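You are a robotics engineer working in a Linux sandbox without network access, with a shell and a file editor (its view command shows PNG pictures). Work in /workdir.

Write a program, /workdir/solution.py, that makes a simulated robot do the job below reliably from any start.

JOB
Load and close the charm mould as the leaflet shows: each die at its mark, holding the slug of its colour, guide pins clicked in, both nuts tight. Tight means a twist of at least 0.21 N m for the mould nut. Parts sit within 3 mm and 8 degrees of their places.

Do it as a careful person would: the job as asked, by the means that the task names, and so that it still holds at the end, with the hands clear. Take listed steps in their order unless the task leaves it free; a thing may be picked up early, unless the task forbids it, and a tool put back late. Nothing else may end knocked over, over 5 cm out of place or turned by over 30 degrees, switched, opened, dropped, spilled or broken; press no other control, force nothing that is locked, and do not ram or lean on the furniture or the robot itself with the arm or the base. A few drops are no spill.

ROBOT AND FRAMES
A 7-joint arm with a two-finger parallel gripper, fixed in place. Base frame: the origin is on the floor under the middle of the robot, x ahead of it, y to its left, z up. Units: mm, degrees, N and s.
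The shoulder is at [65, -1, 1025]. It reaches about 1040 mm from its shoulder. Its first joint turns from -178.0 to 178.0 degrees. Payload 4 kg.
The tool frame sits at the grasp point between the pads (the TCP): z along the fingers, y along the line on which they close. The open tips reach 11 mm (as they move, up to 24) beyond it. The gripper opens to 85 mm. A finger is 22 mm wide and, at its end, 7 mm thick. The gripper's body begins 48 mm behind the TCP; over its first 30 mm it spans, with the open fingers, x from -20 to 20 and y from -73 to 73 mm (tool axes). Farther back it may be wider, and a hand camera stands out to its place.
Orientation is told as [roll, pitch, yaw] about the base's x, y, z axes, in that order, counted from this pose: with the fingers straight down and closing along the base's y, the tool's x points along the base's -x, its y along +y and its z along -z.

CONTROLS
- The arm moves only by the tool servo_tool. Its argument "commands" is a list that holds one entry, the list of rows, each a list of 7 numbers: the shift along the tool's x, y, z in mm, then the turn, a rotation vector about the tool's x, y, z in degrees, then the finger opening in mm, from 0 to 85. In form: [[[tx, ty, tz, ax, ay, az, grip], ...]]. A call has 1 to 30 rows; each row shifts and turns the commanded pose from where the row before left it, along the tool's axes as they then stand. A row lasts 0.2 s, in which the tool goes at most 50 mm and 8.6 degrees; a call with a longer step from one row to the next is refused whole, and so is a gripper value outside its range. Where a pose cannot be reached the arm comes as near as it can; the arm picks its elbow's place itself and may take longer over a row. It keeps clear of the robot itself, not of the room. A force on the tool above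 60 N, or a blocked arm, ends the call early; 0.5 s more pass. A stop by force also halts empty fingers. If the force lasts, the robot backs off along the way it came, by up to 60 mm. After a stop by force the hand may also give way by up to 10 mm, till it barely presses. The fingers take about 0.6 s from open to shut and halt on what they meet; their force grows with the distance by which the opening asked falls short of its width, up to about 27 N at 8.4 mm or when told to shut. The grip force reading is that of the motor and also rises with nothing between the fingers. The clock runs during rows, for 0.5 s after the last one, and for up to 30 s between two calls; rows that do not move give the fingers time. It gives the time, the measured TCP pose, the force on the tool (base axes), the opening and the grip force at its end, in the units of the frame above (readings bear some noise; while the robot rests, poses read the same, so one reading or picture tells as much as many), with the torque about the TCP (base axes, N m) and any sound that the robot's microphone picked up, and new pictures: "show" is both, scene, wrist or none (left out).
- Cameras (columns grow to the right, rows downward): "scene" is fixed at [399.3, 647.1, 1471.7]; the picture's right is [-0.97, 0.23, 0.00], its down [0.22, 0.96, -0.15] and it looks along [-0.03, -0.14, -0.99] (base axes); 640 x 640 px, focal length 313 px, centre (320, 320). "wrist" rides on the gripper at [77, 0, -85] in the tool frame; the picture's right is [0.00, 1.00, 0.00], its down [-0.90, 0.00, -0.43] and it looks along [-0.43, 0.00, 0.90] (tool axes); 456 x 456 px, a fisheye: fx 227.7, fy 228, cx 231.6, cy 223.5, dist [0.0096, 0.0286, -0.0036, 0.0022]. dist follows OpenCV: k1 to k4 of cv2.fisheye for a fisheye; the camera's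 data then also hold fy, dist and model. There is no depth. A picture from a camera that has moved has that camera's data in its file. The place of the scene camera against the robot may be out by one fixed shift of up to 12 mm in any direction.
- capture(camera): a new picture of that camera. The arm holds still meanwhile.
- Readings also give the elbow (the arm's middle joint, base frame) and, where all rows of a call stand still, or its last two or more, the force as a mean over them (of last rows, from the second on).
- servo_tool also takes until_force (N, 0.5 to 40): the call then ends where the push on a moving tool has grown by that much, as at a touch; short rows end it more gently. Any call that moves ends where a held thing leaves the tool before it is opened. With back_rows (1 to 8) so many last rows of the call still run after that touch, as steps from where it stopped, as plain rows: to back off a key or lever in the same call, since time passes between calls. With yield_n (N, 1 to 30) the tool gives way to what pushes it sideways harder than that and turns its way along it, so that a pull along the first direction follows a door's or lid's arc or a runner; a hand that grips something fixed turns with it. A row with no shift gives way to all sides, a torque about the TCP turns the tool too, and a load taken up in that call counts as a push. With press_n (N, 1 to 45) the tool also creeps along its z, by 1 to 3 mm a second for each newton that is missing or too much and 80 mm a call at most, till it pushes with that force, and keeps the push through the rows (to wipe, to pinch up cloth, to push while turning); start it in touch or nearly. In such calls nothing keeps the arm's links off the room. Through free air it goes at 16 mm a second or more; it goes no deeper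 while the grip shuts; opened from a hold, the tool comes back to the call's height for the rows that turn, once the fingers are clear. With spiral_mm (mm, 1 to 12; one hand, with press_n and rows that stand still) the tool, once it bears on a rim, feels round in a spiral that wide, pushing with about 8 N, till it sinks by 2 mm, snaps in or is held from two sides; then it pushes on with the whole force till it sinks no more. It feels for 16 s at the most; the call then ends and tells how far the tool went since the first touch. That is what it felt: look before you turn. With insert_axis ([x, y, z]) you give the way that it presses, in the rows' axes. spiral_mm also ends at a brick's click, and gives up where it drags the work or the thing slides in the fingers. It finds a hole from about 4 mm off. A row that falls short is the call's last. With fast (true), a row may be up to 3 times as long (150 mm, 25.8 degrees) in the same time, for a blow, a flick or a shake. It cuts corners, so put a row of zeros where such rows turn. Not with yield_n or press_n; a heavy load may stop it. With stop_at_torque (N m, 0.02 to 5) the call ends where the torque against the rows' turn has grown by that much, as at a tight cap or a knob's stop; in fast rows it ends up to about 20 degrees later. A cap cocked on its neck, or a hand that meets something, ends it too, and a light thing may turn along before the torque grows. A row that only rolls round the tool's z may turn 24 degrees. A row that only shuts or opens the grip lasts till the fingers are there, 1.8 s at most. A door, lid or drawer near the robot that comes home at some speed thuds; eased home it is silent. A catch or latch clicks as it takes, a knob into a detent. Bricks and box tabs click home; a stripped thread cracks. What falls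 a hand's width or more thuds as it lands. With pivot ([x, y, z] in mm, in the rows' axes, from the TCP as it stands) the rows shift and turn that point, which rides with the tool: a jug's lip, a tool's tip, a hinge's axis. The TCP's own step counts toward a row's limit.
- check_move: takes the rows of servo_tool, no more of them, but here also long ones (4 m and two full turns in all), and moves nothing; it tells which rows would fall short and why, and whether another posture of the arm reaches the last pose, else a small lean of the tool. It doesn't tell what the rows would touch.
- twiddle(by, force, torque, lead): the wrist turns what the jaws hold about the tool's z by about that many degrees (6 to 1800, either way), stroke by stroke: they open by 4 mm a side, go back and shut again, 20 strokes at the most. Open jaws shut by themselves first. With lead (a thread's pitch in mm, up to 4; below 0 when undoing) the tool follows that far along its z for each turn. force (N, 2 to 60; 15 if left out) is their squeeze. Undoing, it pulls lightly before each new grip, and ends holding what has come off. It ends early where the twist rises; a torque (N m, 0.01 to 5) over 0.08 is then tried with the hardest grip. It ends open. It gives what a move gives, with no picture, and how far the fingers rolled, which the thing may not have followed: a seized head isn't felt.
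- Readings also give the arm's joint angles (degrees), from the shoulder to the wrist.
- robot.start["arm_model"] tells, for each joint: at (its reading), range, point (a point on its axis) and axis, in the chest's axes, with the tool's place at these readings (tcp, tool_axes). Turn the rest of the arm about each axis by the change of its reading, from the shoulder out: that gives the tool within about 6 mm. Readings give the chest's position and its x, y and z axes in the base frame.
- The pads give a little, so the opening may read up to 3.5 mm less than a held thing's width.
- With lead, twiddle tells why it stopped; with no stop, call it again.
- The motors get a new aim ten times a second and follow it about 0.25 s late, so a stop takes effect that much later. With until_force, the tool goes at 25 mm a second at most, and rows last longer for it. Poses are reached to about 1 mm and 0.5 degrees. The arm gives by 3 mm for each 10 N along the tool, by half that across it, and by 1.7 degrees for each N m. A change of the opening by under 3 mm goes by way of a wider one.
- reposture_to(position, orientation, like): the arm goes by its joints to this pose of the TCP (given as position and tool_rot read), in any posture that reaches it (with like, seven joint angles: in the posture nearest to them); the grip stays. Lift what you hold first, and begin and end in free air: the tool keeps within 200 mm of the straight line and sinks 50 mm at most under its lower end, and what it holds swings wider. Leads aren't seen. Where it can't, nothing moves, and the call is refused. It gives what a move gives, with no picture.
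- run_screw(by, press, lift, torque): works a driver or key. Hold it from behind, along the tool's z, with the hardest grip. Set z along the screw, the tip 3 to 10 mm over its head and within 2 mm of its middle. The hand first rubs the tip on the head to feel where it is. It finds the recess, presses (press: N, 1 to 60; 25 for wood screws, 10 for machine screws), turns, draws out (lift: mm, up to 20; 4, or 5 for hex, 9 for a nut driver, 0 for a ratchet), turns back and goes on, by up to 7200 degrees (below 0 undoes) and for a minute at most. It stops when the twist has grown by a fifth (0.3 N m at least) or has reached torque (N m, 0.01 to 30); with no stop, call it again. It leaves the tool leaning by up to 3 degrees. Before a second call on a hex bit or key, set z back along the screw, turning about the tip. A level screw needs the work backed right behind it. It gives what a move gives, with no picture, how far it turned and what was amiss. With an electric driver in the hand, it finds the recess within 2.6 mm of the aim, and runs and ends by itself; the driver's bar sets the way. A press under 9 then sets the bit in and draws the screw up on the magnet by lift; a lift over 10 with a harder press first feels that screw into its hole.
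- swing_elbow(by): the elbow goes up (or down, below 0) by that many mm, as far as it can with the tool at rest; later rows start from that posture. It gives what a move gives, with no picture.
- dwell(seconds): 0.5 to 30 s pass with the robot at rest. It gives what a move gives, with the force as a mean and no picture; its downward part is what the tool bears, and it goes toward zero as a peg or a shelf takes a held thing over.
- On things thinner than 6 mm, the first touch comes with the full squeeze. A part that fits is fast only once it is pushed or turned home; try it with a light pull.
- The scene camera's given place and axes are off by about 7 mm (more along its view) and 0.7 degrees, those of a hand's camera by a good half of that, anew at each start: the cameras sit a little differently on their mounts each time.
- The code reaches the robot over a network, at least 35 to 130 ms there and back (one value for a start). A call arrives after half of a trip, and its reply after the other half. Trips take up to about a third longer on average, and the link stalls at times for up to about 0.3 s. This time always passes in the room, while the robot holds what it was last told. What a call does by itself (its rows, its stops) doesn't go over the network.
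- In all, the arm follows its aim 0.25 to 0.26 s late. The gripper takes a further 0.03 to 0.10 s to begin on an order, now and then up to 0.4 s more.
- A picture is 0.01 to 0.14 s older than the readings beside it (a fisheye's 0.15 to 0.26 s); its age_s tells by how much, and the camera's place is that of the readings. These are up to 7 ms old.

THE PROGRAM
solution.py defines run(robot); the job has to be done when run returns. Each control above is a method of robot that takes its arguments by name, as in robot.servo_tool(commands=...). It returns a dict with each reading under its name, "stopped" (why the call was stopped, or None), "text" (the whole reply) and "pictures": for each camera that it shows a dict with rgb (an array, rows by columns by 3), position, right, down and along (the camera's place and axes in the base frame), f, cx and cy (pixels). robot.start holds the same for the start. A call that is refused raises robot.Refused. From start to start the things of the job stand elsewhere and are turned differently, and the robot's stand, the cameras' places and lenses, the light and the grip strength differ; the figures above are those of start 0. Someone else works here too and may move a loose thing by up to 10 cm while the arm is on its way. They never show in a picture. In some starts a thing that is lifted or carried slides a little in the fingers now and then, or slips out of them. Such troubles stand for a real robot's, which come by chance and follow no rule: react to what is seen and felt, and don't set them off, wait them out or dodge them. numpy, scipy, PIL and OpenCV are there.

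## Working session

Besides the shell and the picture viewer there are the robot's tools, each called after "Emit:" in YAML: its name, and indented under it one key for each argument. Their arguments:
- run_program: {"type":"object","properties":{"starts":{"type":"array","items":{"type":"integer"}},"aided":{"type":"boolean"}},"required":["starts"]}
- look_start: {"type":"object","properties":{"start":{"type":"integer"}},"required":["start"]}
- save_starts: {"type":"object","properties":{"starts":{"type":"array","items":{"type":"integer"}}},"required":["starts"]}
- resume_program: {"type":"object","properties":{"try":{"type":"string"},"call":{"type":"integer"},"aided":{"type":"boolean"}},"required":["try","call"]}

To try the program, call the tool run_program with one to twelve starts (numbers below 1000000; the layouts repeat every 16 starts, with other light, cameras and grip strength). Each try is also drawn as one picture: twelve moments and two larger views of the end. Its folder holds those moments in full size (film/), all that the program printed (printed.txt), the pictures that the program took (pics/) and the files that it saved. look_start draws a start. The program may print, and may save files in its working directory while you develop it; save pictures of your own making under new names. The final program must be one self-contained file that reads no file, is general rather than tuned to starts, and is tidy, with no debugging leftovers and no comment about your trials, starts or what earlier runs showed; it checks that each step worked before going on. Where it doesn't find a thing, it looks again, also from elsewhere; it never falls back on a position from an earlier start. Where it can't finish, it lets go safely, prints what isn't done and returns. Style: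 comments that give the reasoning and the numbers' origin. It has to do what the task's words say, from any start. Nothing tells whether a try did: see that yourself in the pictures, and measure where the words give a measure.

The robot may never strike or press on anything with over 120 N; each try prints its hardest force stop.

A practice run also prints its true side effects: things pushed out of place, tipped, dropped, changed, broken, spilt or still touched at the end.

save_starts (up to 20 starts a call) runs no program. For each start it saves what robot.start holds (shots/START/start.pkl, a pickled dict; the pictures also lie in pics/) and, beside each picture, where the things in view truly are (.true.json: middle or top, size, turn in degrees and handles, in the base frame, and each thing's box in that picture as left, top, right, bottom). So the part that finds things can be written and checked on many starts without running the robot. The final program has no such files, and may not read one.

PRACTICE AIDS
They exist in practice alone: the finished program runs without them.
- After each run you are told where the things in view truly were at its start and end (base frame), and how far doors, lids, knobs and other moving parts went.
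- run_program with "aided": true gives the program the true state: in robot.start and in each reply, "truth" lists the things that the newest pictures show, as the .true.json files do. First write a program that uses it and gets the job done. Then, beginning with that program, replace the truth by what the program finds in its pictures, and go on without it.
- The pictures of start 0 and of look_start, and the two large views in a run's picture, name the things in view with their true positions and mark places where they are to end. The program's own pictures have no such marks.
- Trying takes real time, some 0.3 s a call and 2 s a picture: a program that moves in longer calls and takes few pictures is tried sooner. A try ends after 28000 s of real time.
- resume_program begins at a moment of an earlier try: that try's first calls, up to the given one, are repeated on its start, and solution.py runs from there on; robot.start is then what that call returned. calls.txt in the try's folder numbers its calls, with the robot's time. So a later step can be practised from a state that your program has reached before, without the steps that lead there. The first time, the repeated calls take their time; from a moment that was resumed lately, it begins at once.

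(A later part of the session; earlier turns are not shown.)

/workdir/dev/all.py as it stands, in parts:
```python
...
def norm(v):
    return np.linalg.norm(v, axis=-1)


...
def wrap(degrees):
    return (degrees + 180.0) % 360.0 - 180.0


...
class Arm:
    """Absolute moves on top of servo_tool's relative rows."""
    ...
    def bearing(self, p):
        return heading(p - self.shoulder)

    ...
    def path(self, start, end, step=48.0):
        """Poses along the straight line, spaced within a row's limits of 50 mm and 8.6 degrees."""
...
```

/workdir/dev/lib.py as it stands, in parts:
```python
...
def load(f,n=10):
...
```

```bash
cd /workdir; cat dev/src/e_search.py; cat dev/lib.py; cat dev/f6.py; cat dev/x8.py
```

```text
# ------------------------------------------------------------------------------------------- search

class Volume:
    """For a grid over the table, how well the views agree that a cell has each colour."""

    STEP = 2.5

    def __init__(self, views, low, high, table):
        self.views, self.table = views, table
        ticks = [table + np.arange(5, 80, 8.0)] + [np.arange(low[k], high[k], self.STEP) for k in (1, 0)]
        self.points = np.stack(np.meshgrid(*ticks, indexing="ij")[::-1], -1)
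        self.pixels = [view.project(self.points).astype(np.float32) for view in views]
        self.seen = [view.sample("clear", uv) > 0.99 for view, uv in zip(views, self.pixels)]
        self.cache = {}

    def agreement(self, colour):
        """A geometric mean: it lets one of many views be blocked, but wants at least two."""
        if colour not in self.cache:
            total = sum(np.log(view.sample(colour, uv) + 0.08) * seen
                        for view, uv, seen in zip(self.views, self.pixels, self.seen))
            count = sum(seen.astype(np.float32) for seen in self.seen)
            self.cache[colour] = (np.exp(total / np.maximum(count, 1)) - 0.08) * (count >= 2)
        return self.cache[colour]

    def blobs(self, colour, size, least=0.12):
        """Middles and long directions of the patches of about this size that stand out, the clearest first."""
        volume, sigma = self.agreement(colour), size / 4 / self.STEP
        bump = (ndimage.gaussian_filter(volume, (0.7, sigma, sigma))
                - ndimage.gaussian_filter(volume, (0.7, 2.5 * sigma, 2.5 * sigma)))
        cells = np.argwhere((bump == ndimage.maximum_filter(bump, (5, 7, 7))) & (bump > least))
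        found = []
        for k, j, i in sorted(cells.tolist(), key=lambda cell: -bump[tuple(cell)]):
            patches, _ = ndimage.label(volume[k] > 0.5 * volume[k, j, i])
            patch = self.points[k][(patches == patches[j, i]) & (norm(self.points[k] - self.points[k, j, i]) < 70)]
            lengthwise = np.linalg.svd(patch - patch.mean(0), full_matrices=False)[2][0]
            found.append((self.points[k, j, i], patch, heading(lengthwise)))
        return found


def best_fit(kind, colour, poses, views, others, **options):
    """The thing that fits best when started from each of the poses."""
    tries = [Thing(kind, pose, colour) for pose in poses]
    views = sorted(views, key=lambda view: norm(view.camera.p - poses[0].p))[:7]
    for thing in tries:
        fit(thing, views, others, reaches=(5, 4), **options)
    best = max(tries, key=lambda thing: thing.score)
    fit(best, views, others, reaches=(3, 2), **options)
    return best


def find_base(volume, others):
    """The base shows by its four marks in a row, which also tell whose pocket is which."""
    marks = [(colour, p) for colour in COLOURS for p, patch, _ in volume.blobs(colour, 14, 0.05)
             if len(patch) < 70 and abs(p[2] - volume.table - BASE_HEIGHT) < 18]
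    found = []
    for (_, first), (_, last) in itertools.permutations(marks, 2):
        if abs(norm(last - first) - (POCKETS[-1] - POCKETS[0])) < 9:
            row = [min(marks, key=lambda mark: norm(mark[1] - p)) for p in np.linspace(first, last, 4)]
            if len({colour for colour, _ in row}) == 4 and norm([p for _, p in row] - np.linspace(first, last, 4)).max() < 12:
                R = turn(UP, heading(last - first))
                pose = Pose(np.mean([p for _, p in row], axis=0) - R @ Y * MARK_Y, R)
                base = best_fit(BASE, None, [pose], volume.views, others, tilt=(1, 1, 5))
                base.marks = [colour for colour, _ in row]
                found.append(base)
    return max((base for base in found if base.score > 0.5), key=lambda base: base.score, default=None)


def find_board(volume, table):
    """The rectangle of the board's size with the most wood inside it and the least around it."""
    wood, points = volume.agreement("wood")[0, ::2, ::2].astype(np.float32), volume.points[0, ::2, ::2]
    y, x = np.mgrid[-46:47, -46:47] * 2 * volume.STEP
    best = (-1, None)
    for yaw in range(0, 180, 2):
        outside = (np.abs(np.dstack([x, y]) @ turn(UP, yaw)[:2, :2]) - BOARD.solids[0].half[:2]).max(-1)
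        inner, outer = (outside > -25) & (outside < 0), (outside > 0) & (outside < 15)
        match = cv2.filter2D(wood, -1, inner / inner.sum() - outer / outer.sum(), borderType=cv2.BORDER_CONSTANT)
        if match.max() > best[0]:
            best = (match.max(), Pose([*points.reshape(-1, 3)[match.argmax(), :2], table + 4.5], turn(UP, yaw)))
    board = best_fit(BOARD, None, [best[1]], volume.views, (), shift=(9, 9, 1), tilt=(0.05, 0.05, 3))
    return board if board.score > 0.3 else None


def find_leaflet(cloud, table, views, toward):
    """The steep plane through most of the high feature points, and its end on the side of the point toward."""
    high = cloud[(cloud[:, 2] > table + 70) & (cloud[:, 2] < table + 290)]
    if len(high) < 20:
        return None
    trios = high[np.random.default_rng(0).integers(len(high), size=(600, 3))]
    normals = unit(np.cross(trios[:, 1] - trios[:, 0], trios[:, 2] - trios[:, 0]))
    on_plane = (np.abs(high @ normals.T - dot(normals, trios[:, 0])) < 4) & (np.abs(normals[:, 2]) < 0.6) & (norm(normals) > 0.5)
    points = high[on_plane[:, on_plane.sum(0).argmax()]]
    if len(points) < 20:
        return None
    middle = points.mean(0)
    normal = np.linalg.svd(points - middle, full_matrices=False)[2][2]
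    across = unit(np.cross(normal, UP))
    across *= np.sign(across @ (toward - middle))
    upward = np.cross(across, normal)
    upward *= np.sign(upward[2])
    length, _, height = 2 * LEAFLET.solids[0].half
    # The print ends a little short of the sheet; the fit finds the edge itself.
    middle = middle + across * (np.percentile((points - middle) @ across, 97) - length / 2)
    middle = middle + upward * ((table - middle[2]) / upward[2] + height / 2)
    R = np.c_[across, np.cross(upward, across), upward]
    return best_fit(LEAFLET, None, [Pose(middle + across * s, R) for s in range(0, 70, 10)], views, (),
                    shift=(10, 3, 3), tilt=(2, 0.5, 2), frame=R)


def starting_poses(kind, p, patch, lengthwise, stance):
    """Where fits may start for a blob: standing (stance 0), propped on an edge (1) or on its side (2)."""
    if kind is PLATE:
        return [Pose(patch.mean(0) - UP * z, turn(UP, lengthwise)) for z in (10, 18) if len(patch) > 60 and not stance]
    if kind is PIN:
        return [[Pose(p - UP * z) for z in (0, 10, 20)], [], [Pose(patch.mean(0), turn(UP, lengthwise) @ turn(Y, 90))]][stance]
    if stance == 2:
        return [Pose(p, turn(UP, yaw) @ turn(Y, 90)) for yaw in range(0, 180 if kind.round else 360, 30)]
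    tips = [turn(turn(UP, way) @ X, 20) for way in (0, 90, 180, 270)] if stance else [np.eye(3)]
    return [Pose(p, tip @ turn(UP, yaw)) for tip in tips for yaw in ([0] if kind.round else (0, 22, 45, 67))]


def overlap(thing, others):
    """How deep the thing's skin lies in any of the others, the deepest tenth aside."""
    skin = thing.pose(thing.kind.skin[::23])
    return max((-np.percentile(other.distance(skin), 10) for other in others), default=0.0)


def find_parts(volume, kind, colour, others, count, near):
    """Up to count loose parts of a kind. Look-alikes lose by their fit and by their distance from the thing near."""
    tint = colour or next(solid.colour for solid in kind.solids if solid.colour)
    blobs = [blob for blob in volume.blobs(tint, kind.width, 0.05 if kind is PIN else 0.1)
             if near.distance(blob[0]) < 260 and all(other.distance(blob[0]) > -2 for other in others)]
    blobs = sorted(blobs, key=lambda blob: near.distance(blob[0]) > 90)[:10]
    found = []
    for stance in range(3):
        for blob in blobs:
            poses = starting_poses(kind, *blob, stance)
            if poses and all(thing.distance(blob[0]) > 2 for thing in found if thing.score > kind.sure):
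                thing = best_fit(kind, colour, poses, volume.views, others)
                thing.score -= 0.2 * ramp(near.distance(thing.pose.p), 70, 220)
                if thing.score > kind.sure - 0.2 and overlap(thing, others) < 3.5:
                    found.append(thing)
        found = sorted(found, key=lambda thing: -thing.score)
        found = [a for k, a in enumerate(found) if all(norm(a.pose.p - b.pose.p) > kind.width * 0.8 for b in found[:k])]
        if sum(thing.score > kind.sure for thing in found) >= count:
            break
    return found[:count + EXTRA]


EXTRA = 0
import glob,pickle,time,sys,os
os.environ.setdefault('OMP_NUM_THREADS','1'); os.environ.setdefault('OPENBLAS_NUM_THREADS','1')
exec(compile(''.join(open(f).read() for f in sorted(glob.glob('/workdir/dev/src/*.py'))),'/workdir/dev/all.py','exec'))
open('/workdir/dev/all.py','w').write(''.join(open(f).read() for f in sorted(glob.glob('/workdir/dev/src/*.py'))))
np.set_printoptions(precision=2,suppress=True,linewidth=170)
def logs(pat='0[01][09]'):
    return sorted(glob.glob(f'/workdir/runs/{pat}_start*/log.pkl'),key=lambda s:int(s.split('start')[1].split('/')[0]))
def reply(l): return dict(l['read'],pictures=dict(wrist=l['pic']))
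def load(f,n=10):
    log=pickle.load(open(f,'rb')); r=reply(log[0]); pic=log[0]['pic']
    C=np.array([pic[k] for k in ('right','down','along')]).T
    m0=Pose((np.array(pic['position'])-r['position'])@C)
    cf=f.replace('log.pkl','cal.pkl')
    if os.path.exists(cf): p,R,cloud=pickle.load(open(cf,'rb')); m=Pose(p,R)
    else:
        m,cloud=calibrate([View(reply(l),m0) for l in log[:n]],m0); pickle.dump((m.p,m.R,cloud),open(cf,'wb'))
    log[0]['truth']=log[0]['read']['truth']
    return log,[View(reply(l),m) for l in log],m,cloud
def truths(log,rng):
    T=[]
    for i in rng:
        for t in log[i]['truth']:
            if not any(o['name']==t['name'] and norm(np.array(o['centre'])-t['centre'])<8 for o in T): T.append(t)
    return T
def thing_of(t):
    n=t['name']; c=np.array(t['centre'],float); R=turn(UP,t['yaw'])
    if 'die' in n: return Thing(DIE,Pose(c,R),dict(h='red',s='yellow',f='blue',b='green')[n[0]])
    if 'base' in n: return Thing(BASE,Pose(c-[0,0,16],R))
    if 'plate' in n: return Thing(PLATE,Pose(c-[0,0,11],R))
    if 'board' in n: return Thing(BOARD,Pose([c[0],c[1],784.5],R))
    for k,K in (('slug',SLUG),('pin',PIN),('collar',COLLAR),('nut',NUT)):
        if k in n: return Thing(K,Pose(c,R))
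def draw(v,things,sc=3,box=None,others=None):
    im=cv2.resize((v.rgb[...,::-1]*255*(0.6+0.4*v.maps['clear'][...,None])).astype(np.uint8),None,fx=sc,fy=sc,interpolation=cv2.INTER_CUBIC)
    for t in things:
        p,_,_=model_edges(t,v,things if others is None else others)
        for q in v.project(p): cv2.circle(im,tuple(((q+.5)*sc-.5).round().astype(int).tolist()),1 if sc>2 else 0,(255,0,255),-1)
    if box is not None:
        c,h=box; im=cv2.getRectSubPix(im,(int(2*h*sc),int(2*h*sc)),tuple(map(float,(v.project(c)+.5)*sc)))
    return im
def sheet(ims,cols,out='/workdir/pics/a.png'):
    ims=list(ims)
    while len(ims)%cols: ims.append(np.zeros_like(ims[0]))
    cv2.imwrite(out,np.vstack([np.hstack(ims[i:i+cols]) for i in range(0,len(ims),cols)]))
from lib import *
fs=logs('011') if sys.argv[1]=='a' else logs()[int(sys.argv[2]):int(sys.argv[3])]
ims=[]
for f in fs:
    n=11 if '011' in f else 10
    t0=time.time(); log,V,m,cloud=load(f,n); T=truths(log,range(1,8)); TT=[th for th in map(thing_of,T) if th]
    V=V[1:n if n==11 else 8]
    z=cloud[:,2]; z=z[abs(z-np.median(z))<45]; table=np.percentile(z,20)
    vol=Volume(V,(-50,0),(900,850),table); t1=time.time()
    base=find_base(vol,[]); board=find_board(vol,base.pose.p[2]-26); lf=find_leaflet(cloud,table,V,base.pose.p)
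    def err(th):
        c=[o for o in TT if o.kind is th.kind and (th.kind is not DIE or o.colour==th.colour)]
        return min([norm(o.pose.p-th.pose.p) for o in c],default=-1)
    print(f[13:25],'table',table.round(1),'base',base.marks==list(COLOURS),round(base.score,2),round(err(base),1),'board',board and (round(float(board.score),2),board.pose.p),round(t1-t0,1),round(time.time()-t1,1))
    if lf: ims.append(draw(V[0],[lf],2)[:600])
    if len(sys.argv)==3: continue
    import lib; lib.EXTRA=1; others=[base,board]; s=''
    for K,col,cnt in [(PLATE,None,1)]+[(DIE,c,1) for c in COLOURS]+[(SLUG,c,1) for c in COLOURS]+[(NUT,None,2),(COLLAR,None,2),(PIN,None,2)]:
        t1=time.time(); F=find_parts(vol,K,col,others,cnt,board); others+=F[:cnt]
        s+=f' |{K.name[:3]} '+' '.join(f'{th.score:.2f}'+(f'/{err(th):.0f}' if err(th)>2.5 else '') for th in F[:cnt+1])+(f' ({time.time()-t1:.0f}s)' if time.time()-t1>4 else '')
    print(s)
if ims: sheet([cv2.resize(i,None,fx=.55,fy=.55,interpolation=cv2.INTER_AREA) for i in ims],3)
import pickle,time
def run(robot):
    a=Arm(robot); log=[dict(tag='start',pic=robot.start['pictures']['wrist'],read={k:v for k,v in robot.start.items() if k!='pictures'},truth=robot.start['truth'])]
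    def shot(tag,pose):
        ok=a.move(pose,still=2,show='wrist')
        print(tag,ok,a.reply['clock'],a.reply['joint angles'],a.posture(a.pose.p,a.pose.R)[0].round(),a.strain(pose.p,pose.R).round(2),[v for k,v in a.reply.items() if 'reach' in k],a.reply['stopped'])
        if 'wrist' in a.reply.get('pictures',{}):
            log.append(dict(tag=tag,pic=a.reply['pictures']['wrist'],read={k:v for k,v in a.reply.items() if k!='pictures'},truth=a.reply['truth']))
    def pol(b,r,z,dy,lean): return Pose(a.shoulder+[r*np.cos(np.radians(b)),r*np.sin(np.radians(b)),z],hand_axes(b+dy,lean))
    def sq(mode):
        t=a.reply['clock']; q=a.reply['joint angles']; p=a.pose.p
        if mode: a.square_elbow()
        else: a.reply=robot.swing_elbow(by=100); a.aim=a.pose
        print('SQ',mode,round(a.reply['clock']-t,1),q,a.reply['joint angles'],(a.pose.p-p).round(1))
    b=a.bearing(a.pose.p)
    a.move(Pose(pol(b,470,55,0,0).p,a.pose.R)); print(a.reply['stopped'],[v for k,v in a.reply.items() if 'reach' in k])
    for v in [(82,490,55,-40,-20),(76,480,55,-34,-20),(70,490,55,-28,-15),(45,520,50,-45,-20),(55,550,40,-110,0)]: shot('survey',pol(*v))
    sq(1)
    for v in [(62,600,45,-180,25),(42,540,-10,-180,0)]: shot('survey',pol(*v))
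    sq(0)
    for v in [(20,560,-20,-180,20),(22,500,-10,-260,0),(42,450,10,-225,-20)]: shot('survey',pol(*v))
    sq(1)
    pickle.dump(log,open('log.pkl','wb'))
```

```bash
cd /workdir; cat dev/xlib.py; echo ------; cat dev/x7.py; echo -----; python3 -c "
import json
for t in json.load(open('start0/pics/000_scene.true.json')) if __import__('os').path.exists('start0/pics/000_scene.true.json') else json.load(open('shots/0/pics/000_scene.true.json')): print(t)
" 2>&1 | cut -c1-300 | head -40; ls shots/0 shots/0/pics
```

```text
import numpy as np, cv2, pickle, json
from scipy.spatial.transform import Rotation as Rot
R0=np.diag([-1.,1.,-1.])
def rot(rpy): return Rot.from_euler('xyz',rpy,degrees=True).as_matrix()@R0
def down(yaw,pitch=0,roll=0): return rot([roll,pitch,yaw])
class Arm:
    def __init__(s,robot):
        s.r=robot; s.last=robot.start; s.grip=min(85.,robot.start['grip_width']); s.n=0
    @property
    def p(s): return np.array(s.last['position'],float)
    @property
    def R(s): return rot(s.last['tool_rot'])
    def rows(s,p,R,p0,R0_,grip,step=45,astep=8):
        rv=Rot.from_matrix(R0_.T@R).as_rotvec()
        n=int(max(1,np.ceil(np.linalg.norm(p-p0)/step),np.ceil(np.degrees(np.linalg.norm(rv))/astep)))
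        out=[];Rc=R0_
        for i in range(n):
            out.append([*(Rc.T@(p-p0)/n),*np.degrees(rv/n),grip])
            Rc=Rc@Rot.from_rotvec(rv/n).as_matrix()
        return [[float(v) for v in r] for r in out]
    def servo(s,rows,**k):
        s.last=s.r.servo_tool(commands=[rows],**k); return s.last
    def go(s,p,R=None,grip=None,step=45,astep=8,still=0,**k):
        if R is None: R=s.R
        if grip is not None: s.grip=grip
        rows=s.rows(np.array(p,float),R,s.p,s.R,s.grip,step,astep)+[[0,0,0,0,0,0,s.grip]]*still
        while len(rows)>30:
            s.servo(rows[:30]); rows=rows[30:]
        return s.servo(rows,**k)
    def setgrip(s,g,**k):
        s.grip=g; return s.servo([[0,0,0,0,0,0,g]],**k)
    def cap(s,cam='wrist',name=None):
        r=s.r.capture(camera=cam)
        if name: pickle.dump(r,open(name+'.pkl','wb'))
        return r['pictures'][cam]
    def say(s,tag=''):
        l=s.last
        print(tag,l['clock'],l['position'],l['tool_rot'],'F',l['contact_force'],'T',l['ft_torque'],'w',l['grip_width'],l['finger_force'],'stop',l['stopped'],{k:v for k,v in l.items() if k not in('clock','position','tool_rot','contact_force','ft_torque','grip_width','finger_force','stopped','text','pictures','joint angles','elbow','chest position','chest axes','truth','arm_model')})
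CAM=np.array([77.,0,-85])
def campose(c,yaw,pitch=25.5):
    R=down(yaw,pitch); return np.array(c,float)-R@CAM,R
class Arm2(Arm):
    """tracks the commanded pose"""
    def __init__(s,robot):
        super().__init__(robot); s.sync(); s.log=[]
    def sync(s): s.cp,s.cR=s.p,s.R
    def servo(s,rows,**k):
        s.last=s.r.servo_tool(commands=[rows],**k)
        for r in rows:
            s.cp=s.cp+s.cR@np.array(r[:3]); s.cR=s.cR@Rot.from_rotvec(r[3:6],degrees=True).as_matrix()
        if s.last['stopped'] or 'press_n' in k or 'yield_n' in k or any('reach' in x for x in s.last): s.sync()
        return s.last
    def go(s,p,R=None,grip=None,step=45,astep=8,still=0,**k):
        if R is None: R=s.cR
        if grip is not None: s.grip=grip
        rows=s.rows(np.array(p,float),R,s.cp,s.cR,s.grip,step,astep)+[[0,0,0,0,0,0,s.grip]]*still
        while len(rows)>30:
            s.servo(rows[:30]); rows=rows[30:]
        return s.servo(rows,**k)
    def still(s,n=2,**k): return s.servo([[0,0,0,0,0,0,s.grip]]*n,**k)
    def shot(s,tag=''):
        pic=s.cap(); s.log.append(dict(tag=tag,pic=pic,read={k:v for k,v in s.last.items() if k!='pictures'}))
    def say(s,tag=''):
        l=s.last
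        print(tag,l['clock'],l['position'],l['tool_rot'],'F',l.get('mean force',l['contact_force']),'T',l['ft_torque'],'w',l['grip_width'],l['finger_force'],{k:(v[:160] if isinstance(v,str) else v) for k,v in l.items() if k not in('clock','position','tool_rot','contact_force','ft_torque','grip_width','finger_force','stopped','text','pictures','joint angles','elbow','chest position','chest axes','truth','arm_model','mean force',"joints allow a turn about the tool's z of")} or '')
def fr(c,yaw):
    a=np.radians(yaw); ex=np.array([np.cos(a),np.sin(a),0]); ey=np.array([-ex[1],ex[0],0])
    return lambda x,y,z: np.array([c[0],c[1],z])+x*ex+y*ey
------
import pickle,time
def run(robot):
    t0=time.time()
    a=Arm(robot); log=[dict(tag='start',pic=robot.start['pictures']['wrist'],read={k:v for k,v in robot.start.items() if k!='pictures'})]; things={}
    def note(T):
        for t in T:
            for k,o in things.items():
                if o['name']==t['name'] and np.linalg.norm(np.array(o['centre'])-t['centre'])<15: things[k]=t; break
            else: things[len(things)]=t
    note(robot.start['truth'])
    def shot(tag,p,R):
        a.move(p,R); short=[k for k in a.reply if 'reach' in k]
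        if short:
            print(tag,[v for k,v in a.reply.items() if 'reach' in k])
            if 'body' in a.reply['text']:
                try:
                    a.reply=robot.reposture_to(position=[float(v) for v in p],orientation=[float(v) for v in Rotation.from_matrix(R@FINGERS_DOWN).as_euler('xyz',degrees=True)]); a.sync(); print(a.reply['text'][:400])
                except robot.Refused as e: print('refused',e)
        r=robot.capture(camera='wrist'); note(r['truth'])
        log.append(dict(tag=tag,pic=r['pictures']['wrist'],read={k:v for k,v in a.reply.items() if k!='pictures'},truth=r['truth']))
        if short or a.reply['stopped']: print(tag,short,a.reply['stopped'],a.reply['joint angles'])
    def cam(tag,c,yaw,lean=0):
        R=hand_axes(yaw,lean); shot(tag,np.array(c,float)-R@[77,0,-85],R)
    def pol(b,r,z): return a.shoulder*[1,1,0]+[r*np.cos(np.radians(b)),r*np.sin(np.radians(b)),z]
    a.move([*a.position[:2],1080],a.axes)
    for b,r,z,dy,lean in [(45,480,1150,-45,0),(62,560,1140,-110,0),(68,620,1130,-180,15),(45,620,1100,-180,0),(20,600,1100,-180,0),(25,520,1100,-260,0),(45,520,1110,-225,-15)]:
        cam('survey',pol(b,r,z),b+dy,lean)
    first=lambda n:[t for t in list(things.values()) if n in t['name']]
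    def yawfor(c,y,step):
        m=a.bearing(c)-180; return m+((y-m+step/2)%step-step/2)
    b=first('base')[0]; c=np.array(b['centre']); Y=yawfor(c,b['yaw'],180)
    cam('base',[c[0],c[1],1060],Y,15)
    cam('base',[c[0],c[1],1010],Y,15)
    for t in first('die')+first('slug')+first('collar')+first('nut'):
        c=np.array(t['centre'],float); Y=yawfor(c,t['yaw'] if 'die' in t['name'] else a.bearing(c),90)
        if a.position[2]>930: a.move([c[0],c[1],930],hand_axes(Y))
        shot(t['name'],[c[0],c[1],885],hand_axes(Y))
        if 'die' in t['name']:
            cam(t['name']+' top',[c[0],c[1],c[2]+140],Y); a.move([*a.position[:2],885],a.axes)
    for t in first('pin'):
        c=np.array(t['centre'],float); a.move([*a.position[:2],905],a.axes); shot('pin',[c[0],c[1],905],hand_axes(a.bearing(c)-180))
    for t in first('plate'):
        c=np.array(t['centre'],float); shot('plate',[c[0],c[1],930],hand_axes(yawfor(c,t['yaw'],180)))
    if abs(b['centre'][0]-327)<3 and abs(b['centre'][1]-625)<3:
        a.move([300,500,1050],hand_axes(-60)); a.move([100,620,1080],hand_axes(55,-30))
        for c in ([20,700,1030],[-20,735,1020],[60,700,1010]):
            cam('leaflet',c,62,-45)
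    pickle.dump(log,open('log.pkl','wb'))
    print(int(t0%10000),int(time.time()%10000))
-----
time_s
things
shots/0:
pics
start.pkl

shots/0/pics:
000_scene.json
000_scene.png
000_scene.true.json
000_wrist.json
000_wrist.png
000_wrist.true.json
```

```bash
cd /workdir; cat dev/x6.py | head -80; ls runs/008_start8; tail -40 runs/008_start8/printed.txt | cut -c1-250
```

```text
def run(robot):
    a=Arm2(robot)
    def truth(name,cam='wrist'):
        r=robot.capture(camera=cam); a.log.append(dict(pic=r['pictures'][cam],read={k:v for k,v in a.last.items() if k!='pictures'}))
        return [t for t in r['truth'] if name in t['name']]
    T=robot.start['truth']
    b=[t for t in T if t['name']=='mould base'][0]; n=[t for t in T if t['name']=='mould nut' and t['yaw'] in(-45,-44)][0]
    mode={237:0,162:1,236:2}[int(b['centre'][0])]
    B=fr(b['centre'],b['yaw'])
    S=min([B(112,17,0),B(-112,-17,0)],key=np.linalg.norm) if mode<2 else max([B(112,17,0),B(-112,-17,0)],key=np.linalg.norm)
    def rep():
        t=truth('mould'); print('     ',[(x['name'][6:],x['centre'],x['yaw'],x['tilt'],x['foot_top_z']) for x in t if np.linalg.norm(np.array(x['centre'][:2])-S[:2])<130])
    lean=25 if mode==2 else 0
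    Y=-120
    R=down(Y,lean); z=R[:,2]
    # nut centre lies 18.5 mm past the TCP
    d=18.5 if lean==0 else 15
    c=np.array(n['centre'],float)+[0,0,0.5+(0 if lean==0 else 2)]
    a.go([300,350,1000],down(-90))
    a.go(c-d*z+[0,0,80],R,grip=44); a.go(c-d*z,step=20); a.setgrip(0); a.say('grip')
    a.go(a.cp+[0,0,110],step=30)
    off=c-a.last['position'][0]*0
    top=S+[0,0,863.5+5.5+(0 if lean==0 else 2)]
    a.go(top-d*z+[0,0,40]); a.go(top-d*z+[0,0,5],still=1); a.say('above'); rep()
    a.go(a.cp-[0,0,30],step=4,until_force=3); a.say('touch'); rep()
    ax=list(R.T@[0,0,-1.])
    a.still(3,press_n=6,spiral_mm=3,**({} if lean==0 else dict(insert_axis=ax))); a.say('spiral'); rep()
    if mode==0:
        for by in (90,360,720,1800):
            a.last=robot.twiddle(by=by,force=15,torque=0.25,lead=1.25); a.say('twiddle'); a.sync(); rep()
    else:
        a.sync()
        piv=[0,0,d]
        for i in range(8):
            ax=a.cR.T@[0,0,-1.]
            k=5 if i==0 else 10
            rows=[[0,0,0,0,0,0,0]]*(i>0)+[[*(ax*1.25*8/360),*(ax*8),0]]*k
            a.last=robot.servo_tool(commands=[rows],pivot=piv,stop_at_torque=0.25); a.say('turn')
            rows=[[0,0,0,0,0,0,38]]+[[0,0,0,*(-ax*8),38]]*10
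            a.last=robot.servo_tool(commands=[rows],pivot=piv); a.say(' back'); a.sync()
            if i%2==0: rep()
    a.setgrip(44); a.go(a.cp+[0,0,60]); rep()
    pickle.dump(a.log,open('log.pkl','wb'))
calls.txt
film
film.png
log.pkl
pics
printed.txt
solution.py
grip 10.1 [533.2, 126.6, 813.1] [0.0, 0.0, -120.1] F [-0.39, 0.36, 2.02] T [0.02, 0.0, 0.0] w 26.9 29.7 
above 15.8 [170.0, 423.9, 892.6] [0.1, -0.1, -120.1] F [-0.5, 0.6, -0.3] T [0.03, -0.03, 0.02] w 0.1 24.2 
      [('base', [237.0, 516.0, 822.0], 44.0, 0, [780.0, 863.0])]
touch 17.2 [170.2, 425.5, 887.5] [0.0, -0.1, -120.1] F [-0.8, 0.0, 0.8] T [0.03, 0.0, 0.02] w 0.1 24.4 {'stopped in row 3': "the force on the tool changed by as much as was asked; the commanded pose now lies on the row's line, as far along as the too
      [('base', [237.0, 516.0, 822.0], 44.0, 0, [780.0, 863.0])]
spiral 34.5 [173.1, 422.8, 887.3] [-0.2, 0.3, -120.1] F [-0.09, 0.9, 6.02] T [0.09, 0.03, -0.01] w 0.1 24.7 {'the tool went since the first touch': [3.0, -2.4, -0.1]}
      [('base', [237.0, 516.0, 822.0], 44.0, 0, [780.0, 863.0])]
twiddle 36.7 [171.9, 421.2, 887.4] [0.0, -0.1, -120.1] F [-0.04, 0.4, 1.57] T [-0.01, 0.01, 0.0] w 0.1 24.9 {'fingers rolled': 0.0, 'strokes': 0}
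      [('base', [237.0, 516.0, 822.0], 44.0, 0, [780.0, 863.0])]
twiddle 38.9 [172.0, 421.2, 887.4] [0.0, -0.1, -120.1] F [0.1, 0.13, -0.05] T [0.01, -0.03, 0.03] w 0.1 24.0 {'fingers rolled': 0.0, 'strokes': 0}
      [('base', [237.0, 516.0, 822.0], 44.0, 0, [780.0, 863.0])]
twiddle 41.1 [172.0, 421.2, 887.4] [0.0, -0.1, -120.1] F [0.4, 0.06, -0.1] T [-0.03, 0.01, 0.01] w 0.1 24.5 {'fingers rolled': 0.0, 'strokes': 0}
      [('base', [237.0, 516.0, 822.0], 44.0, 0, [780.0, 863.0])]
twiddle 43.3 [172.0, 421.2, 887.4] [0.0, -0.1, -120.1] F [0.09, -0.09, -0.13] T [0.0, 0.02, -0.03] w 0.1 24.5 {'fingers rolled': 0.0, 'strokes': 0}
      [('base', [237.0, 516.0, 822.0], 44.0, 0, [780.0, 863.0])]
      [('base', [237.0, 516.0, 822.0], 44.0, 0, [780.0, 863.0])]
```

```bash
cd /workdir; python3 -c "
import json
for t in json.load(open('shots/0/pics/000_scene.true.json'))['things']: print(t)
" 2>&1 | cut -c1-330 | head -40; cat runs/008_start11/printed.txt | cut -c1-260 | head -40; cat runs/008_start14/printed.txt | cut -c1-260 | head -50
```

```text
{'name': 'mould base', 'centre': [327.0, 625.0, 822.0], 'size': [260.0, 96.0, 84.0], 'yaw': -135.0, 'tilt': 0, 'foot_top_z': [780.0, 865.0], 'box': [299, 288, 403, 420]}
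{'name': 'heart die', 'centre': [475.0, 318.0, 800.0], 'size': [32.0, 32.0, 23.0], 'yaw': -45.0, 'tilt': 0, 'foot_top_z': [789.0, 812.0], 'box': [240, 221, 262, 244]}
{'name': 'plastic slug', 'centre': [457.0, 416.0, 796.0], 'size': [21.0, 20.0, 15.0], 'yaw': -45.0, 'tilt': 0, 'foot_top_z': [789.0, 804.0], 'box': [264, 267, 275, 278]}
{'name': 'star die', 'centre': [286.0, 426.0, 791.0], 'size': [32.0, 32.0, 23.0], 'yaw': 119.0, 'tilt': 0, 'foot_top_z': [780.0, 803.0], 'box': [336, 248, 357, 271]}
{'name': 'plastic slug', 'centre': [530.0, 342.0, 796.0], 'size': [21.0, 20.0, 15.0], 'yaw': -45.0, 'tilt': 0, 'foot_top_z': [789.0, 804.0], 'box': [224, 244, 235, 255]}
{'name': 'flower die', 'centre': [463.0, 250.0, 791.0], 'size': [32.0, 32.0, 23.0], 'yaw': -157.0, 'tilt': 0, 'foot_top_z': [780.0, 803.0], 'box': [240, 194, 262, 217]}
{'name': 'plastic slug', 'centre': [420.0, 453.0, 796.0], 'size': [21.0, 20.0, 15.0], 'yaw': -45.0, 'tilt': 0, 'foot_top_z': [789.0, 804.0], 'box': [284, 279, 295, 290]}
{'name': 'butterfly die', 'centre': [430.0, 364.0, 800.0], 'size': [32.0, 32.0, 23.0], 'yaw': -45.0, 'tilt': 0, 'foot_top_z': [789.0, 812.0], 'box': [265, 236, 286, 258]}
{'name': 'plastic slug', 'centre': [493.0, 379.0, 796.0], 'size': [21.0, 20.0, 15.0], 'yaw': -45.0, 'tilt': 0, 'foot_top_z': [789.0, 804.0], 'box': [244, 255, 255, 267]}
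{'name': 'pressure plate', 'centre': [555.0, 428.0, 814.0], 'size': [256.0, 68.0, 30.0], 'yaw': -45.0, 'tilt': 0, 'foot_top_z': [799.0, 829.0], 'box': [167, 245, 284, 332]}
{'name': 'steel collar', 'centre': [431.0, 300.0, 785.0], 'size': [20.0, 20.0, 10.0], 'yaw': 178.0, 'tilt': 0, 'foot_top_z': [780.0, 790.0], 'box': [265, 219, 275, 229]}
{'name': 'steel collar', 'centre': [527.0, 184.0, 785.0], 'size': [20.0, 20.0, 10.0], 'yaw': 125.0, 'tilt': 0, 'foot_top_z': [780.0, 790.0], 'box': [214, 182, 224, 192]}
{'name': 'guide pin', 'centre': [696.0, 301.0, 817.0], 'size': [10.0, 10.0, 56.0], 'yaw': -45.0, 'tilt': 0, 'foot_top_z': [789.0, 845.0], 'box': [138, 239, 153, 251]}
{'name': 'mould nut', 'centre': [567.0, 232.0, 794.0], 'size': [28.0, 28.0, 11.0], 'yaw': -45.0, 'tilt': 0, 'foot_top_z': [789.0, 800.0], 'box': [198, 202, 211, 215]}
{'name': 'guide pin', 'centre': [658.0, 262.0, 817.0], 'size': [10.0, 10.0, 56.0], 'yaw': -45.0, 'tilt': 0, 'foot_top_z': [789.0, 845.0], 'box': [153, 217, 168, 230]}
{'name': 'mould nut', 'centre': [614.0, 202.0, 794.0], 'size': [28.0, 28.0, 11.0], 'yaw': -104.0, 'tilt': 0, 'foot_top_z': [789.0, 800.0], 'box': [174, 194, 188, 207]}
grip 7.6 [425.4, 160.9, 814.2] [0.1, -0.2, -120.1] F [0.22, -0.05, 0.01] T [-0.03, 0.02, 0.01] w 26.9 31.6 
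above 12.9 [66.8, 443.0, 892.5] [0.1, -0.1, -120.1] F [0.6, 0.2, 0.1] T [0.0, 0.02, 0.01] w 26.9 31.9 
      [('base', [162.0, 503.0, 822.0], -157.0, 0, [780.0, 863.0]), ('nut', [67.0, 443.0, 873.0], -45.0, 0, [868.0, 879.0])]
touch 14.7 [65.5, 443.6, 878.8] [0.1, -0.5, -120.1] F [-0.5, -2.2, 0.5] T [-0.03, 0.03, 0.01] w 26.1 32.3 {'stopped in row 5': "the force on the tool changed by as much as was asked; the commanded pose now lies on the row's line, as far along as the tool got"}
      [('base', [162.0, 502.0, 822.0], -157.0, 0, [780.0, 863.0]), ('nut', [65.0, 444.0, 859.0], -54.0, 0, [854.0, 865.0])]
spiral 31.6 [67.5, 436.7, 878.1] [0.1, 0.9, -119.4] F [-0.29, -0.52, 5.25] T [0.02, 0.04, -0.05] w 26.1 32.1 {'the tool went since the first touch': [2.1, -6.8, -0.9], 'stopped in row 3': 'it sank and bears again, or is held from two sides; the commanded pose 
      [('base', [163.0, 499.0, 822.0], -156.0, 0, [780.0, 863.0]), ('nut', [68.0, 437.0, 859.0], -52.0, 0, [854.0, 865.0])]
turn 33.3 [67.2, 437.0, 878.0] [0.1, 0.9, -159.2] F [0.1, 0.2, 0.6] T [-0.03, -0.01, -0.01] w 26.1 31.5 
 back 36.3 [68.5, 436.5, 877.3] [0.3, 1.0, -79.1] F [0.6, -0.7, 0.2] T [-0.03, 0.04, -0.01] w 37.9 0.0 
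      [('base', [163.0, 499.0, 822.0], -156.0, 0, [780.0, 863.0]), ('nut', [68.0, 437.0, 859.0], -92.0, 0, [854.0, 865.0])]
turn 39.5 [66.6, 437.1, 877.8] [0.4, 0.9, -159.3] F [-0.2, -0.3, 0.0] T [0.1, 0.04, -0.02] w 27.1 32.2 
 back 42.5 [67.5, 436.2, 878.1] [0.0, 1.0, -79.4] F [-0.3, -0.4, 0.3] T [-0.02, -0.01, 0.0] w 38.1 0.1 
turn 45.5 [67.4, 437.1, 877.9] [0.2, 1.1, -159.3] F [0.0, 0.4, 0.0] T [0.05, -0.01, 0.01] w 28.3 31.7 
 back 48.5 [67.7, 435.9, 878.0] [0.3, 0.9, -79.2] F [0.2, -0.6, -0.5] T [0.0, -0.05, 0.04] w 38.0 0.0 
      [('base', [163.0, 499.0, 822.0], -156.0, 0, [780.0, 863.0]), ('nut', [68.0, 437.0, 859.0], 107.0, 0, [853.0, 864.0])]
turn 51.8 [67.3, 437.2, 878.0] [0.4, 1.0, -159.3] F [-0.3, 0.0, -0.6] T [-0.01, -0.01, -0.01] w 27.4 32.0 
 back 54.8 [67.6, 436.8, 877.7] [0.3, 0.8, -79.3] F [1.1, -0.9, 1.0] T [-0.02, 0.01, -0.01] w 37.7 0.0 
turn 57.8 [67.7, 437.3, 877.6] [0.2, 0.7, -159.4] F [1.4, 1.8, 0.4] T [0.01, -0.03, 0.04] w 26.0 31.8 
 back 60.8 [67.4, 437.3, 877.2] [-0.1, 1.0, -79.4] F [-0.5, 0.3, 0.1] T [-0.02, -0.01, 0.02] w 37.9 0.0 
      [('base', [163.0, 499.0, 822.0], -156.0, 0, [780.0, 863.0]), ('nut', [68.0, 437.0, 858.0], -46.0, 0, [853.0, 864.0])]
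turn 64.0 [67.5, 437.2, 877.1] [0.1, 1.1, -159.6] F [2.3, 1.4, 0.2] T [-0.03, -0.02, -0.04] w 27.3 31.7 
 back 67.0 [67.8, 435.9, 878.2] [0.0, 0.9, -79.3] F [0.3, 0.5, -0.1] T [0.07, 0.02, 0.03] w 38.6 0.1 
turn 70.0 [67.2, 437.0, 877.8] [0.1, 0.9, -159.4] F [-0.1, -0.7, -0.2] T [-0.03, 0.01, -0.05] w 27.9 31.9 
 back 73.0 [66.6, 437.5, 878.2] [0.1, 1.0, -79.6] F [0.0, 0.7, -0.9] T [0.03, 0.0, 0.0] w 38.1 0.0 
      [('base', [163.0, 499.0, 822.0], -156.0, 0, [780.0, 863.0]), ('nut', [68.0, 437.0, 857.0], 153.0, 0, [852.0, 863.0])]
turn 76.2 [67.6, 437.1, 878.1] [0.2, 1.0, -159.4] F [0.0, -0.7, 0.6] T [0.0, -0.02, 0.0] w 27.5 31.9 
 back 79.3 [66.3, 436.6, 877.5] [0.2, 0.8, -79.4] F [-0.3, -0.2, -0.4] T [-0.04, 0.01, 0.0] w 37.4 0.0 
      [('base', [163.0, 499.0, 822.0], -156.0, 0, [780.0, 863.0]), ('nut', [68.0, 437.0, 857.0], 74.0, 0, [852.0, 863.0])]
grip 8.8 [509.5, 159.5, 815.0] [0.0, 25.3, -120.0] F [-1.1, -1.83, 11.76] T [0.01, 0.07, 0.01] w 27.6 26.7 
above 16.5 [235.9, 613.5, 891.7] [-0.2, 25.1, -120.1] F [0.2, 1.7, 0.7] T [-0.01, 0.02, 0.0] w 27.6 26.5 
      [('base', [236.0, 504.0, 822.0], -100.0, 0, [780.0, 863.0]), ('nut', [240.0, 620.0, 871.0], -45.0, 0, [865.0, 876.0])]
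touch 17.7 [236.0, 613.8, 889.5] [-0.2, 25.1, -120.1] F [0.7, -0.7, -0.1] T [0.01, 0.03, -0.01] w 26.8 27.0 {'stopped in row 2': "the force on the tool changed by as much as was asked; the commanded pose now lies on the row's line, as far along as the tool got
      [('base', [236.0, 504.0, 822.0], -100.0, 0, [780.0, 863.0]), ('nut', [239.0, 620.0, 869.0], -45.0, 2, [863.0, 875.0])]
spiral 24.0 [233.5, 611.2, 881.9] [0.4, 26.3, -120.1] F [0.6, -0.46, 4.78] T [0.06, -0.08, 0.01] w 25.7 26.7 {'the tool went since the first touch': [-2.7, -2.7, -7.6], 'stopped in row 3': 'it sank and bears again, or is held from two sides; the commanded pose
      [('base', [236.0, 504.0, 822.0], -100.0, 0, [780.0, 863.0]), ('nut', [238.0, 618.0, 861.0], -53.0, 7, [853.0, 869.0])]
turn 25.7 [230.3, 615.2, 882.0] [0.3, 26.4, -160.2] F [0.2, 0.2, 1.5] T [0.04, -0.06, 0.03] w 25.7 27.0 
 back 28.7 [237.4, 611.0, 882.1] [0.3, 26.4, -80.0] F [-0.8, 0.4, -0.6] T [0.0, -0.08, -0.01] w 38.0 0.0 
      [('base', [236.0, 504.0, 822.0], -100.0, 0, [780.0, 863.0]), ('nut', [238.0, 618.0, 860.0], -92.0, 0, [854.0, 865.0])]
turn 31.8 [230.3, 615.4, 881.9] [0.3, 26.2, -160.2] F [-1.3, 0.6, 0.5] T [-0.03, 0.01, -0.05] w 27.2 27.0 
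 back 34.9 [238.2, 610.6, 881.3] [0.0, 26.2, -80.0] F [0.2, -0.1, 0.4] T [-0.02, -0.03, 0.0] w 38.3 0.0 
turn 37.9 [230.3, 615.3, 880.6] [0.0, 26.2, -160.2] F [1.0, 2.6, 0.1] T [0.0, 0.02, 0.07] w 28.0 26.1 
 back 41.0 [238.7, 610.9, 882.3] [0.2, 26.1, -80.3] F [-1.2, 0.2, -0.4] T [-0.04, -0.01, -0.03] w 37.9 0.0 
      [('base', [236.0, 504.0, 822.0], -99.0, 0, [780.0, 863.0]), ('nut', [237.0, 618.0, 859.0], 108.0, 0, [854.0, 865.0])]
turn 44.1 [230.6, 615.5, 881.8] [0.2, 26.1, -160.4] F [2.4, 1.8, -0.2] T [0.0, 0.03, 0.0] w 27.5 26.8 
 back 47.1 [237.6, 610.8, 882.2] [0.2, 26.1, -80.2] F [1.0, 0.4, 0.7] T [0.01, -0.04, 0.0] w 37.4 0.1 
turn 50.1 [230.1, 615.3, 882.0] [0.1, 26.0, -160.3] F [-0.6, 0.3, -0.8] T [-0.09, 0.01, 0.01] w 26.0 26.8 
 back 53.1 [237.8, 610.6, 881.4] [0.0, 26.5, -80.2] F [-0.2, 0.9, 0.6] T [0.0, -0.03, -0.01] w 38.0 0.0 
      [('base', [235.0, 504.0, 822.0], -99.0, 0, [780.0, 863.0]), ('nut', [237.0, 618.0, 859.0], -48.0, 0, [853.0, 864.0])]
turn 56.2 [230.3, 615.1, 881.5] [0.3, 26.8, -160.2] F [-1.3, 3.2, 0.7] T [-0.05, -0.03, -0.03] w 26.9 26.7 
 back 59.2 [237.7, 610.7, 882.2] [0.1, 26.4, -80.3] F [-0.2, 0.5, 0.3] T [-0.03, 0.01, -0.01] w 38.1 0.2 
turn 62.1 [230.4, 615.3, 882.0] [0.1, 26.4, -160.3] F [0.0, 3.5, 0.1] T [-0.02, 0.06, 0.05] w 28.1 26.8 
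 back 65.3 [237.4, 611.2, 881.8] [0.2, 26.1, -80.3] F [-0.1, 0.1, 0.2] T [-0.01, 0.01, 0.02] w 37.9 0.0 
      [('base', [235.0, 504.0, 822.0], -99.0, 0, [780.0, 863.0]), ('nut', [237.0, 617.0, 858.0], 151.0, 0, [853.0, 864.0])]
turn 68.5 [230.6, 615.4, 881.7] [0.0, 26.0, -160.2] F [-1.2, 3.0, 0.1] T [-0.08, -0.05, 0.08] w 27.8 26.8 
 back 72.2 [238.3, 610.9, 880.5] [0.2, 26.2, -80.4] F [0.1, 0.1, -0.5] T [0.03, 0.0, 0.02] w 37.6 0.0 
      [('base', [235.0, 504.0, 822.0], -99.0, 0, [780.0, 863.0]), ('nut', [237.0, 617.0, 858.0], 72.0, 0, [852.0, 863.0])]
```

View /workdir/start0/pics/000_scene.png

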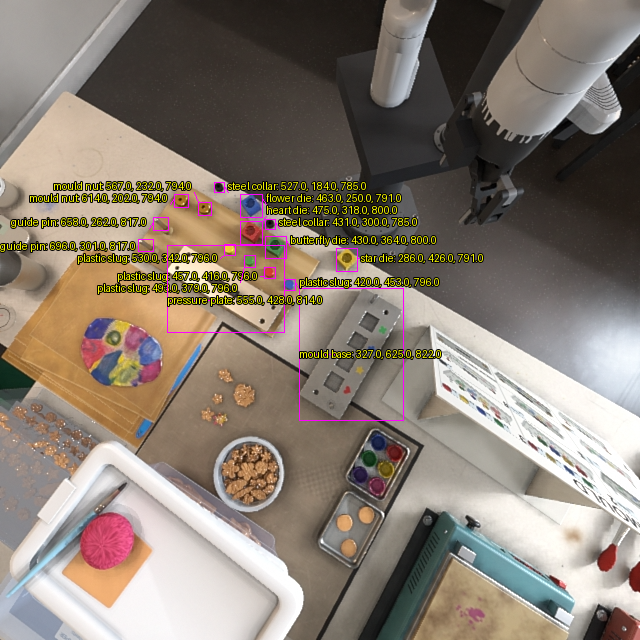

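```bash
cd /workdir/dev; cat > g1.py <<'E'
from lib import *
import json
for s in range(16):
    st=pickle.load(open(f'/workdir/shots/{s}/start.pkl','rb'))
    class R: start=st
    a=Arm(R); T=json.load(open(f'/workdir/shots/{s}/pics/000_scene.true.json'))['things']
    b=[t for t in T if 'base' in t['name']][0]; p=[t for t in T if 'plate' in t['name']][0]
    pol=lambda c:(int(a.bearing(np.array(c))),int(norm((np.array(c)-a.shoulder)[:2])))
    P=np.array([pol(t['centre']) for t in T if t is not b])
    print(s,a.shoulder.round(),st['position'],st['tool_rot'],'base',pol(b['centre']),int(wrap(2*(b['yaw']-pol(b['centre'])[0]))/2),'plate',pol(p['centre']),p['yaw'],P.min(0),P.max(0))
E
python3 g1.py; python3 -c "import numpy,scipy,cv2;print(numpy.__version__,scipy.__version__,cv2.__version__)"; python3 f6.py a
```

```text
0 [  60.    0. 1025.] [143.0, 442.2, 1039.7] [0.0, 0.0, 0.0] base (66, 679) -21 plate (40, 654) -45.0 [ 20 474] [ 62 703]
1 [  60.   -0. 1025.] [-13.6, 375.9, 1119.5] [0.1, 0.0, 0.1] base (69, 633) -30 plate (45, 553) -45.0 [ 20 362] [ 83 592]
2 [  60.    0. 1025.] [251.5, 391.8, 1051.7] [0.0, 0.0, 0.0] base (78, 708) -34 plate (45, 652) -45.0 [ 23 448] [ 58 688]
3 [  60.    0. 1025.] [455.9, 58.9, 1068.5] [0.0, 0.0, 0.0] base (73, 643) -89 plate (45, 652) -45.0 [ 23 468] [ 56 688]
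4 [  60.    0. 1025.] [141.4, 348.6, 1123.1] [0.0, 0.0, 0.0] base (81, 583) 37 plate (51, 505) -45.0 [ 24 298] [ 74 530]
5 [  60.   -0. 1025.] [56.4, 371.6, 1079.1] [0.0, 0.0, 0.0] base (84, 695) -45 plate (54, 611) -45.0 [ 32 404] [ 72 618]
6 [  60.    0. 1025.] [82.5, 367.0, 1080.6] [0.0, 0.0, 0.0] base (69, 658) -58 plate (45, 602) -45.0 [ 20 408] [ 59 673]
7 [  60.    0. 1025.] [300.2, 348.3, 1058.5] [0.0, 0.0, 0.1] base (76, 691) -27 plate (49, 604) -45.0 [ 29 411] [ 70 676]
8 [  60.    0. 1025.] [76.7, 368.1, 1135.1] [0.0, 0.0, 0.0] base (71, 545) -27 plate (34, 561) -45.0 [  7 368] [ 54 631]
9 [  60.   -0. 1025.] [483.6, 247.7, 1078.3] [0.0, 0.0, 0.1] base (71, 716) -48 plate (49, 655) -45.0 [ 28 457] [ 64 677]
10 [  60.   -0. 1025.] [268.4, 384.7, 1078.9] [0.0, 0.0, 0.1] base (79, 579) -50 plate (40, 554) -45.0 [ 14 366] [ 62 648]
11 [  60.    0. 1025.] [86.7, 436.4, 1103.5] [0.0, 0.0, 0.0] base (78, 513) -55 plate (45, 502) -45.0 [ 19 322] [ 67 578]
12 [  60.    0. 1025.] [117.4, 357.4, 1111.2] [0.0, 0.0, 0.0] base (65, 625) -35 plate (35, 623) -44.0 [ 10 461] [ 56 693]
13 [  60.    0. 1025.] [91.1, 418.3, 1077.2] [0.0, 0.0, 0.0] base (72, 681) -26 plate (45, 552) -45.0 [ 18 398] [ 68 633]
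14 [  60.    0. 1025.] [229.2, 398.6, 1033.4] [0.0, 0.0, 0.0] base (70, 533) 10 plate (39, 566) -44.0 [ 15 367] [ 54 626]
15 [  60.   -0. 1025.] [214.0, 309.1, 1127.0] [0.0, 0.0, 0.0] base (72, 607) -23 plate (45, 552) -45.0 [ 15 374] [ 67 592]
2.3.5 1.16.1 4.12.0
/011_start16 table 782.9 base True 0.8 1.7 board (0.52, array([545.65, 353.22, 783.65])) 2.2 2.6
 |pla 0.72 |die 0.83 |die 0.62 (9s) |die 0.71 |die 0.66 |slu 0.77 |slu 0.81 0.54/285 |slu 0.88 |slu 0.68 |nut 0.80 0.73 |col 0.81 0.81 |pin 0.31/9 0.31/224 0.31/217 (7s)
/011_start18 table 781.0 base True 0.85 0.9 board (0.59, array([509.91, 388.58, 783.36])) 1.9 2.1
 |pla 0.79 |die 0.88 |die 0.79 |die 0.84 |die 0.80 |slu 0.85 |slu 0.84 0.54/289 |slu 0.87 |slu 0.66 |nut 0.85 0.75 |col 0.91 0.82 |pin 0.43/87 0.30/124 0.28/309 (9s)
/011_start19 table 782.2 base True 0.8 1.3 board (0.54, array([510.17, 389.06, 783.47])) 2.0 3.0
 |pla 0.79 |die 0.86 |die 0.87 |die 0.84 |die 0.83 |slu 0.87 |slu 0.78 0.55/286 |slu 0.90 |slu 0.77 |nut 0.85 0.81 |col 0.93 0.90 |pin 0.33/254 0.31/173 0.28/186 (11s)Traceback (most recent call last):
  File "/workdir/dev/f6.py", line 10, in <module>
    base=find_base(vol,[]); board=find_board(vol,base.pose.p[2]-26); lf=find_leaflet(cloud,table,V,base.pose.p)
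                                                 ^^^^^^^^^
AttributeError: 'NoneType' object has no attribute 'pose'
```

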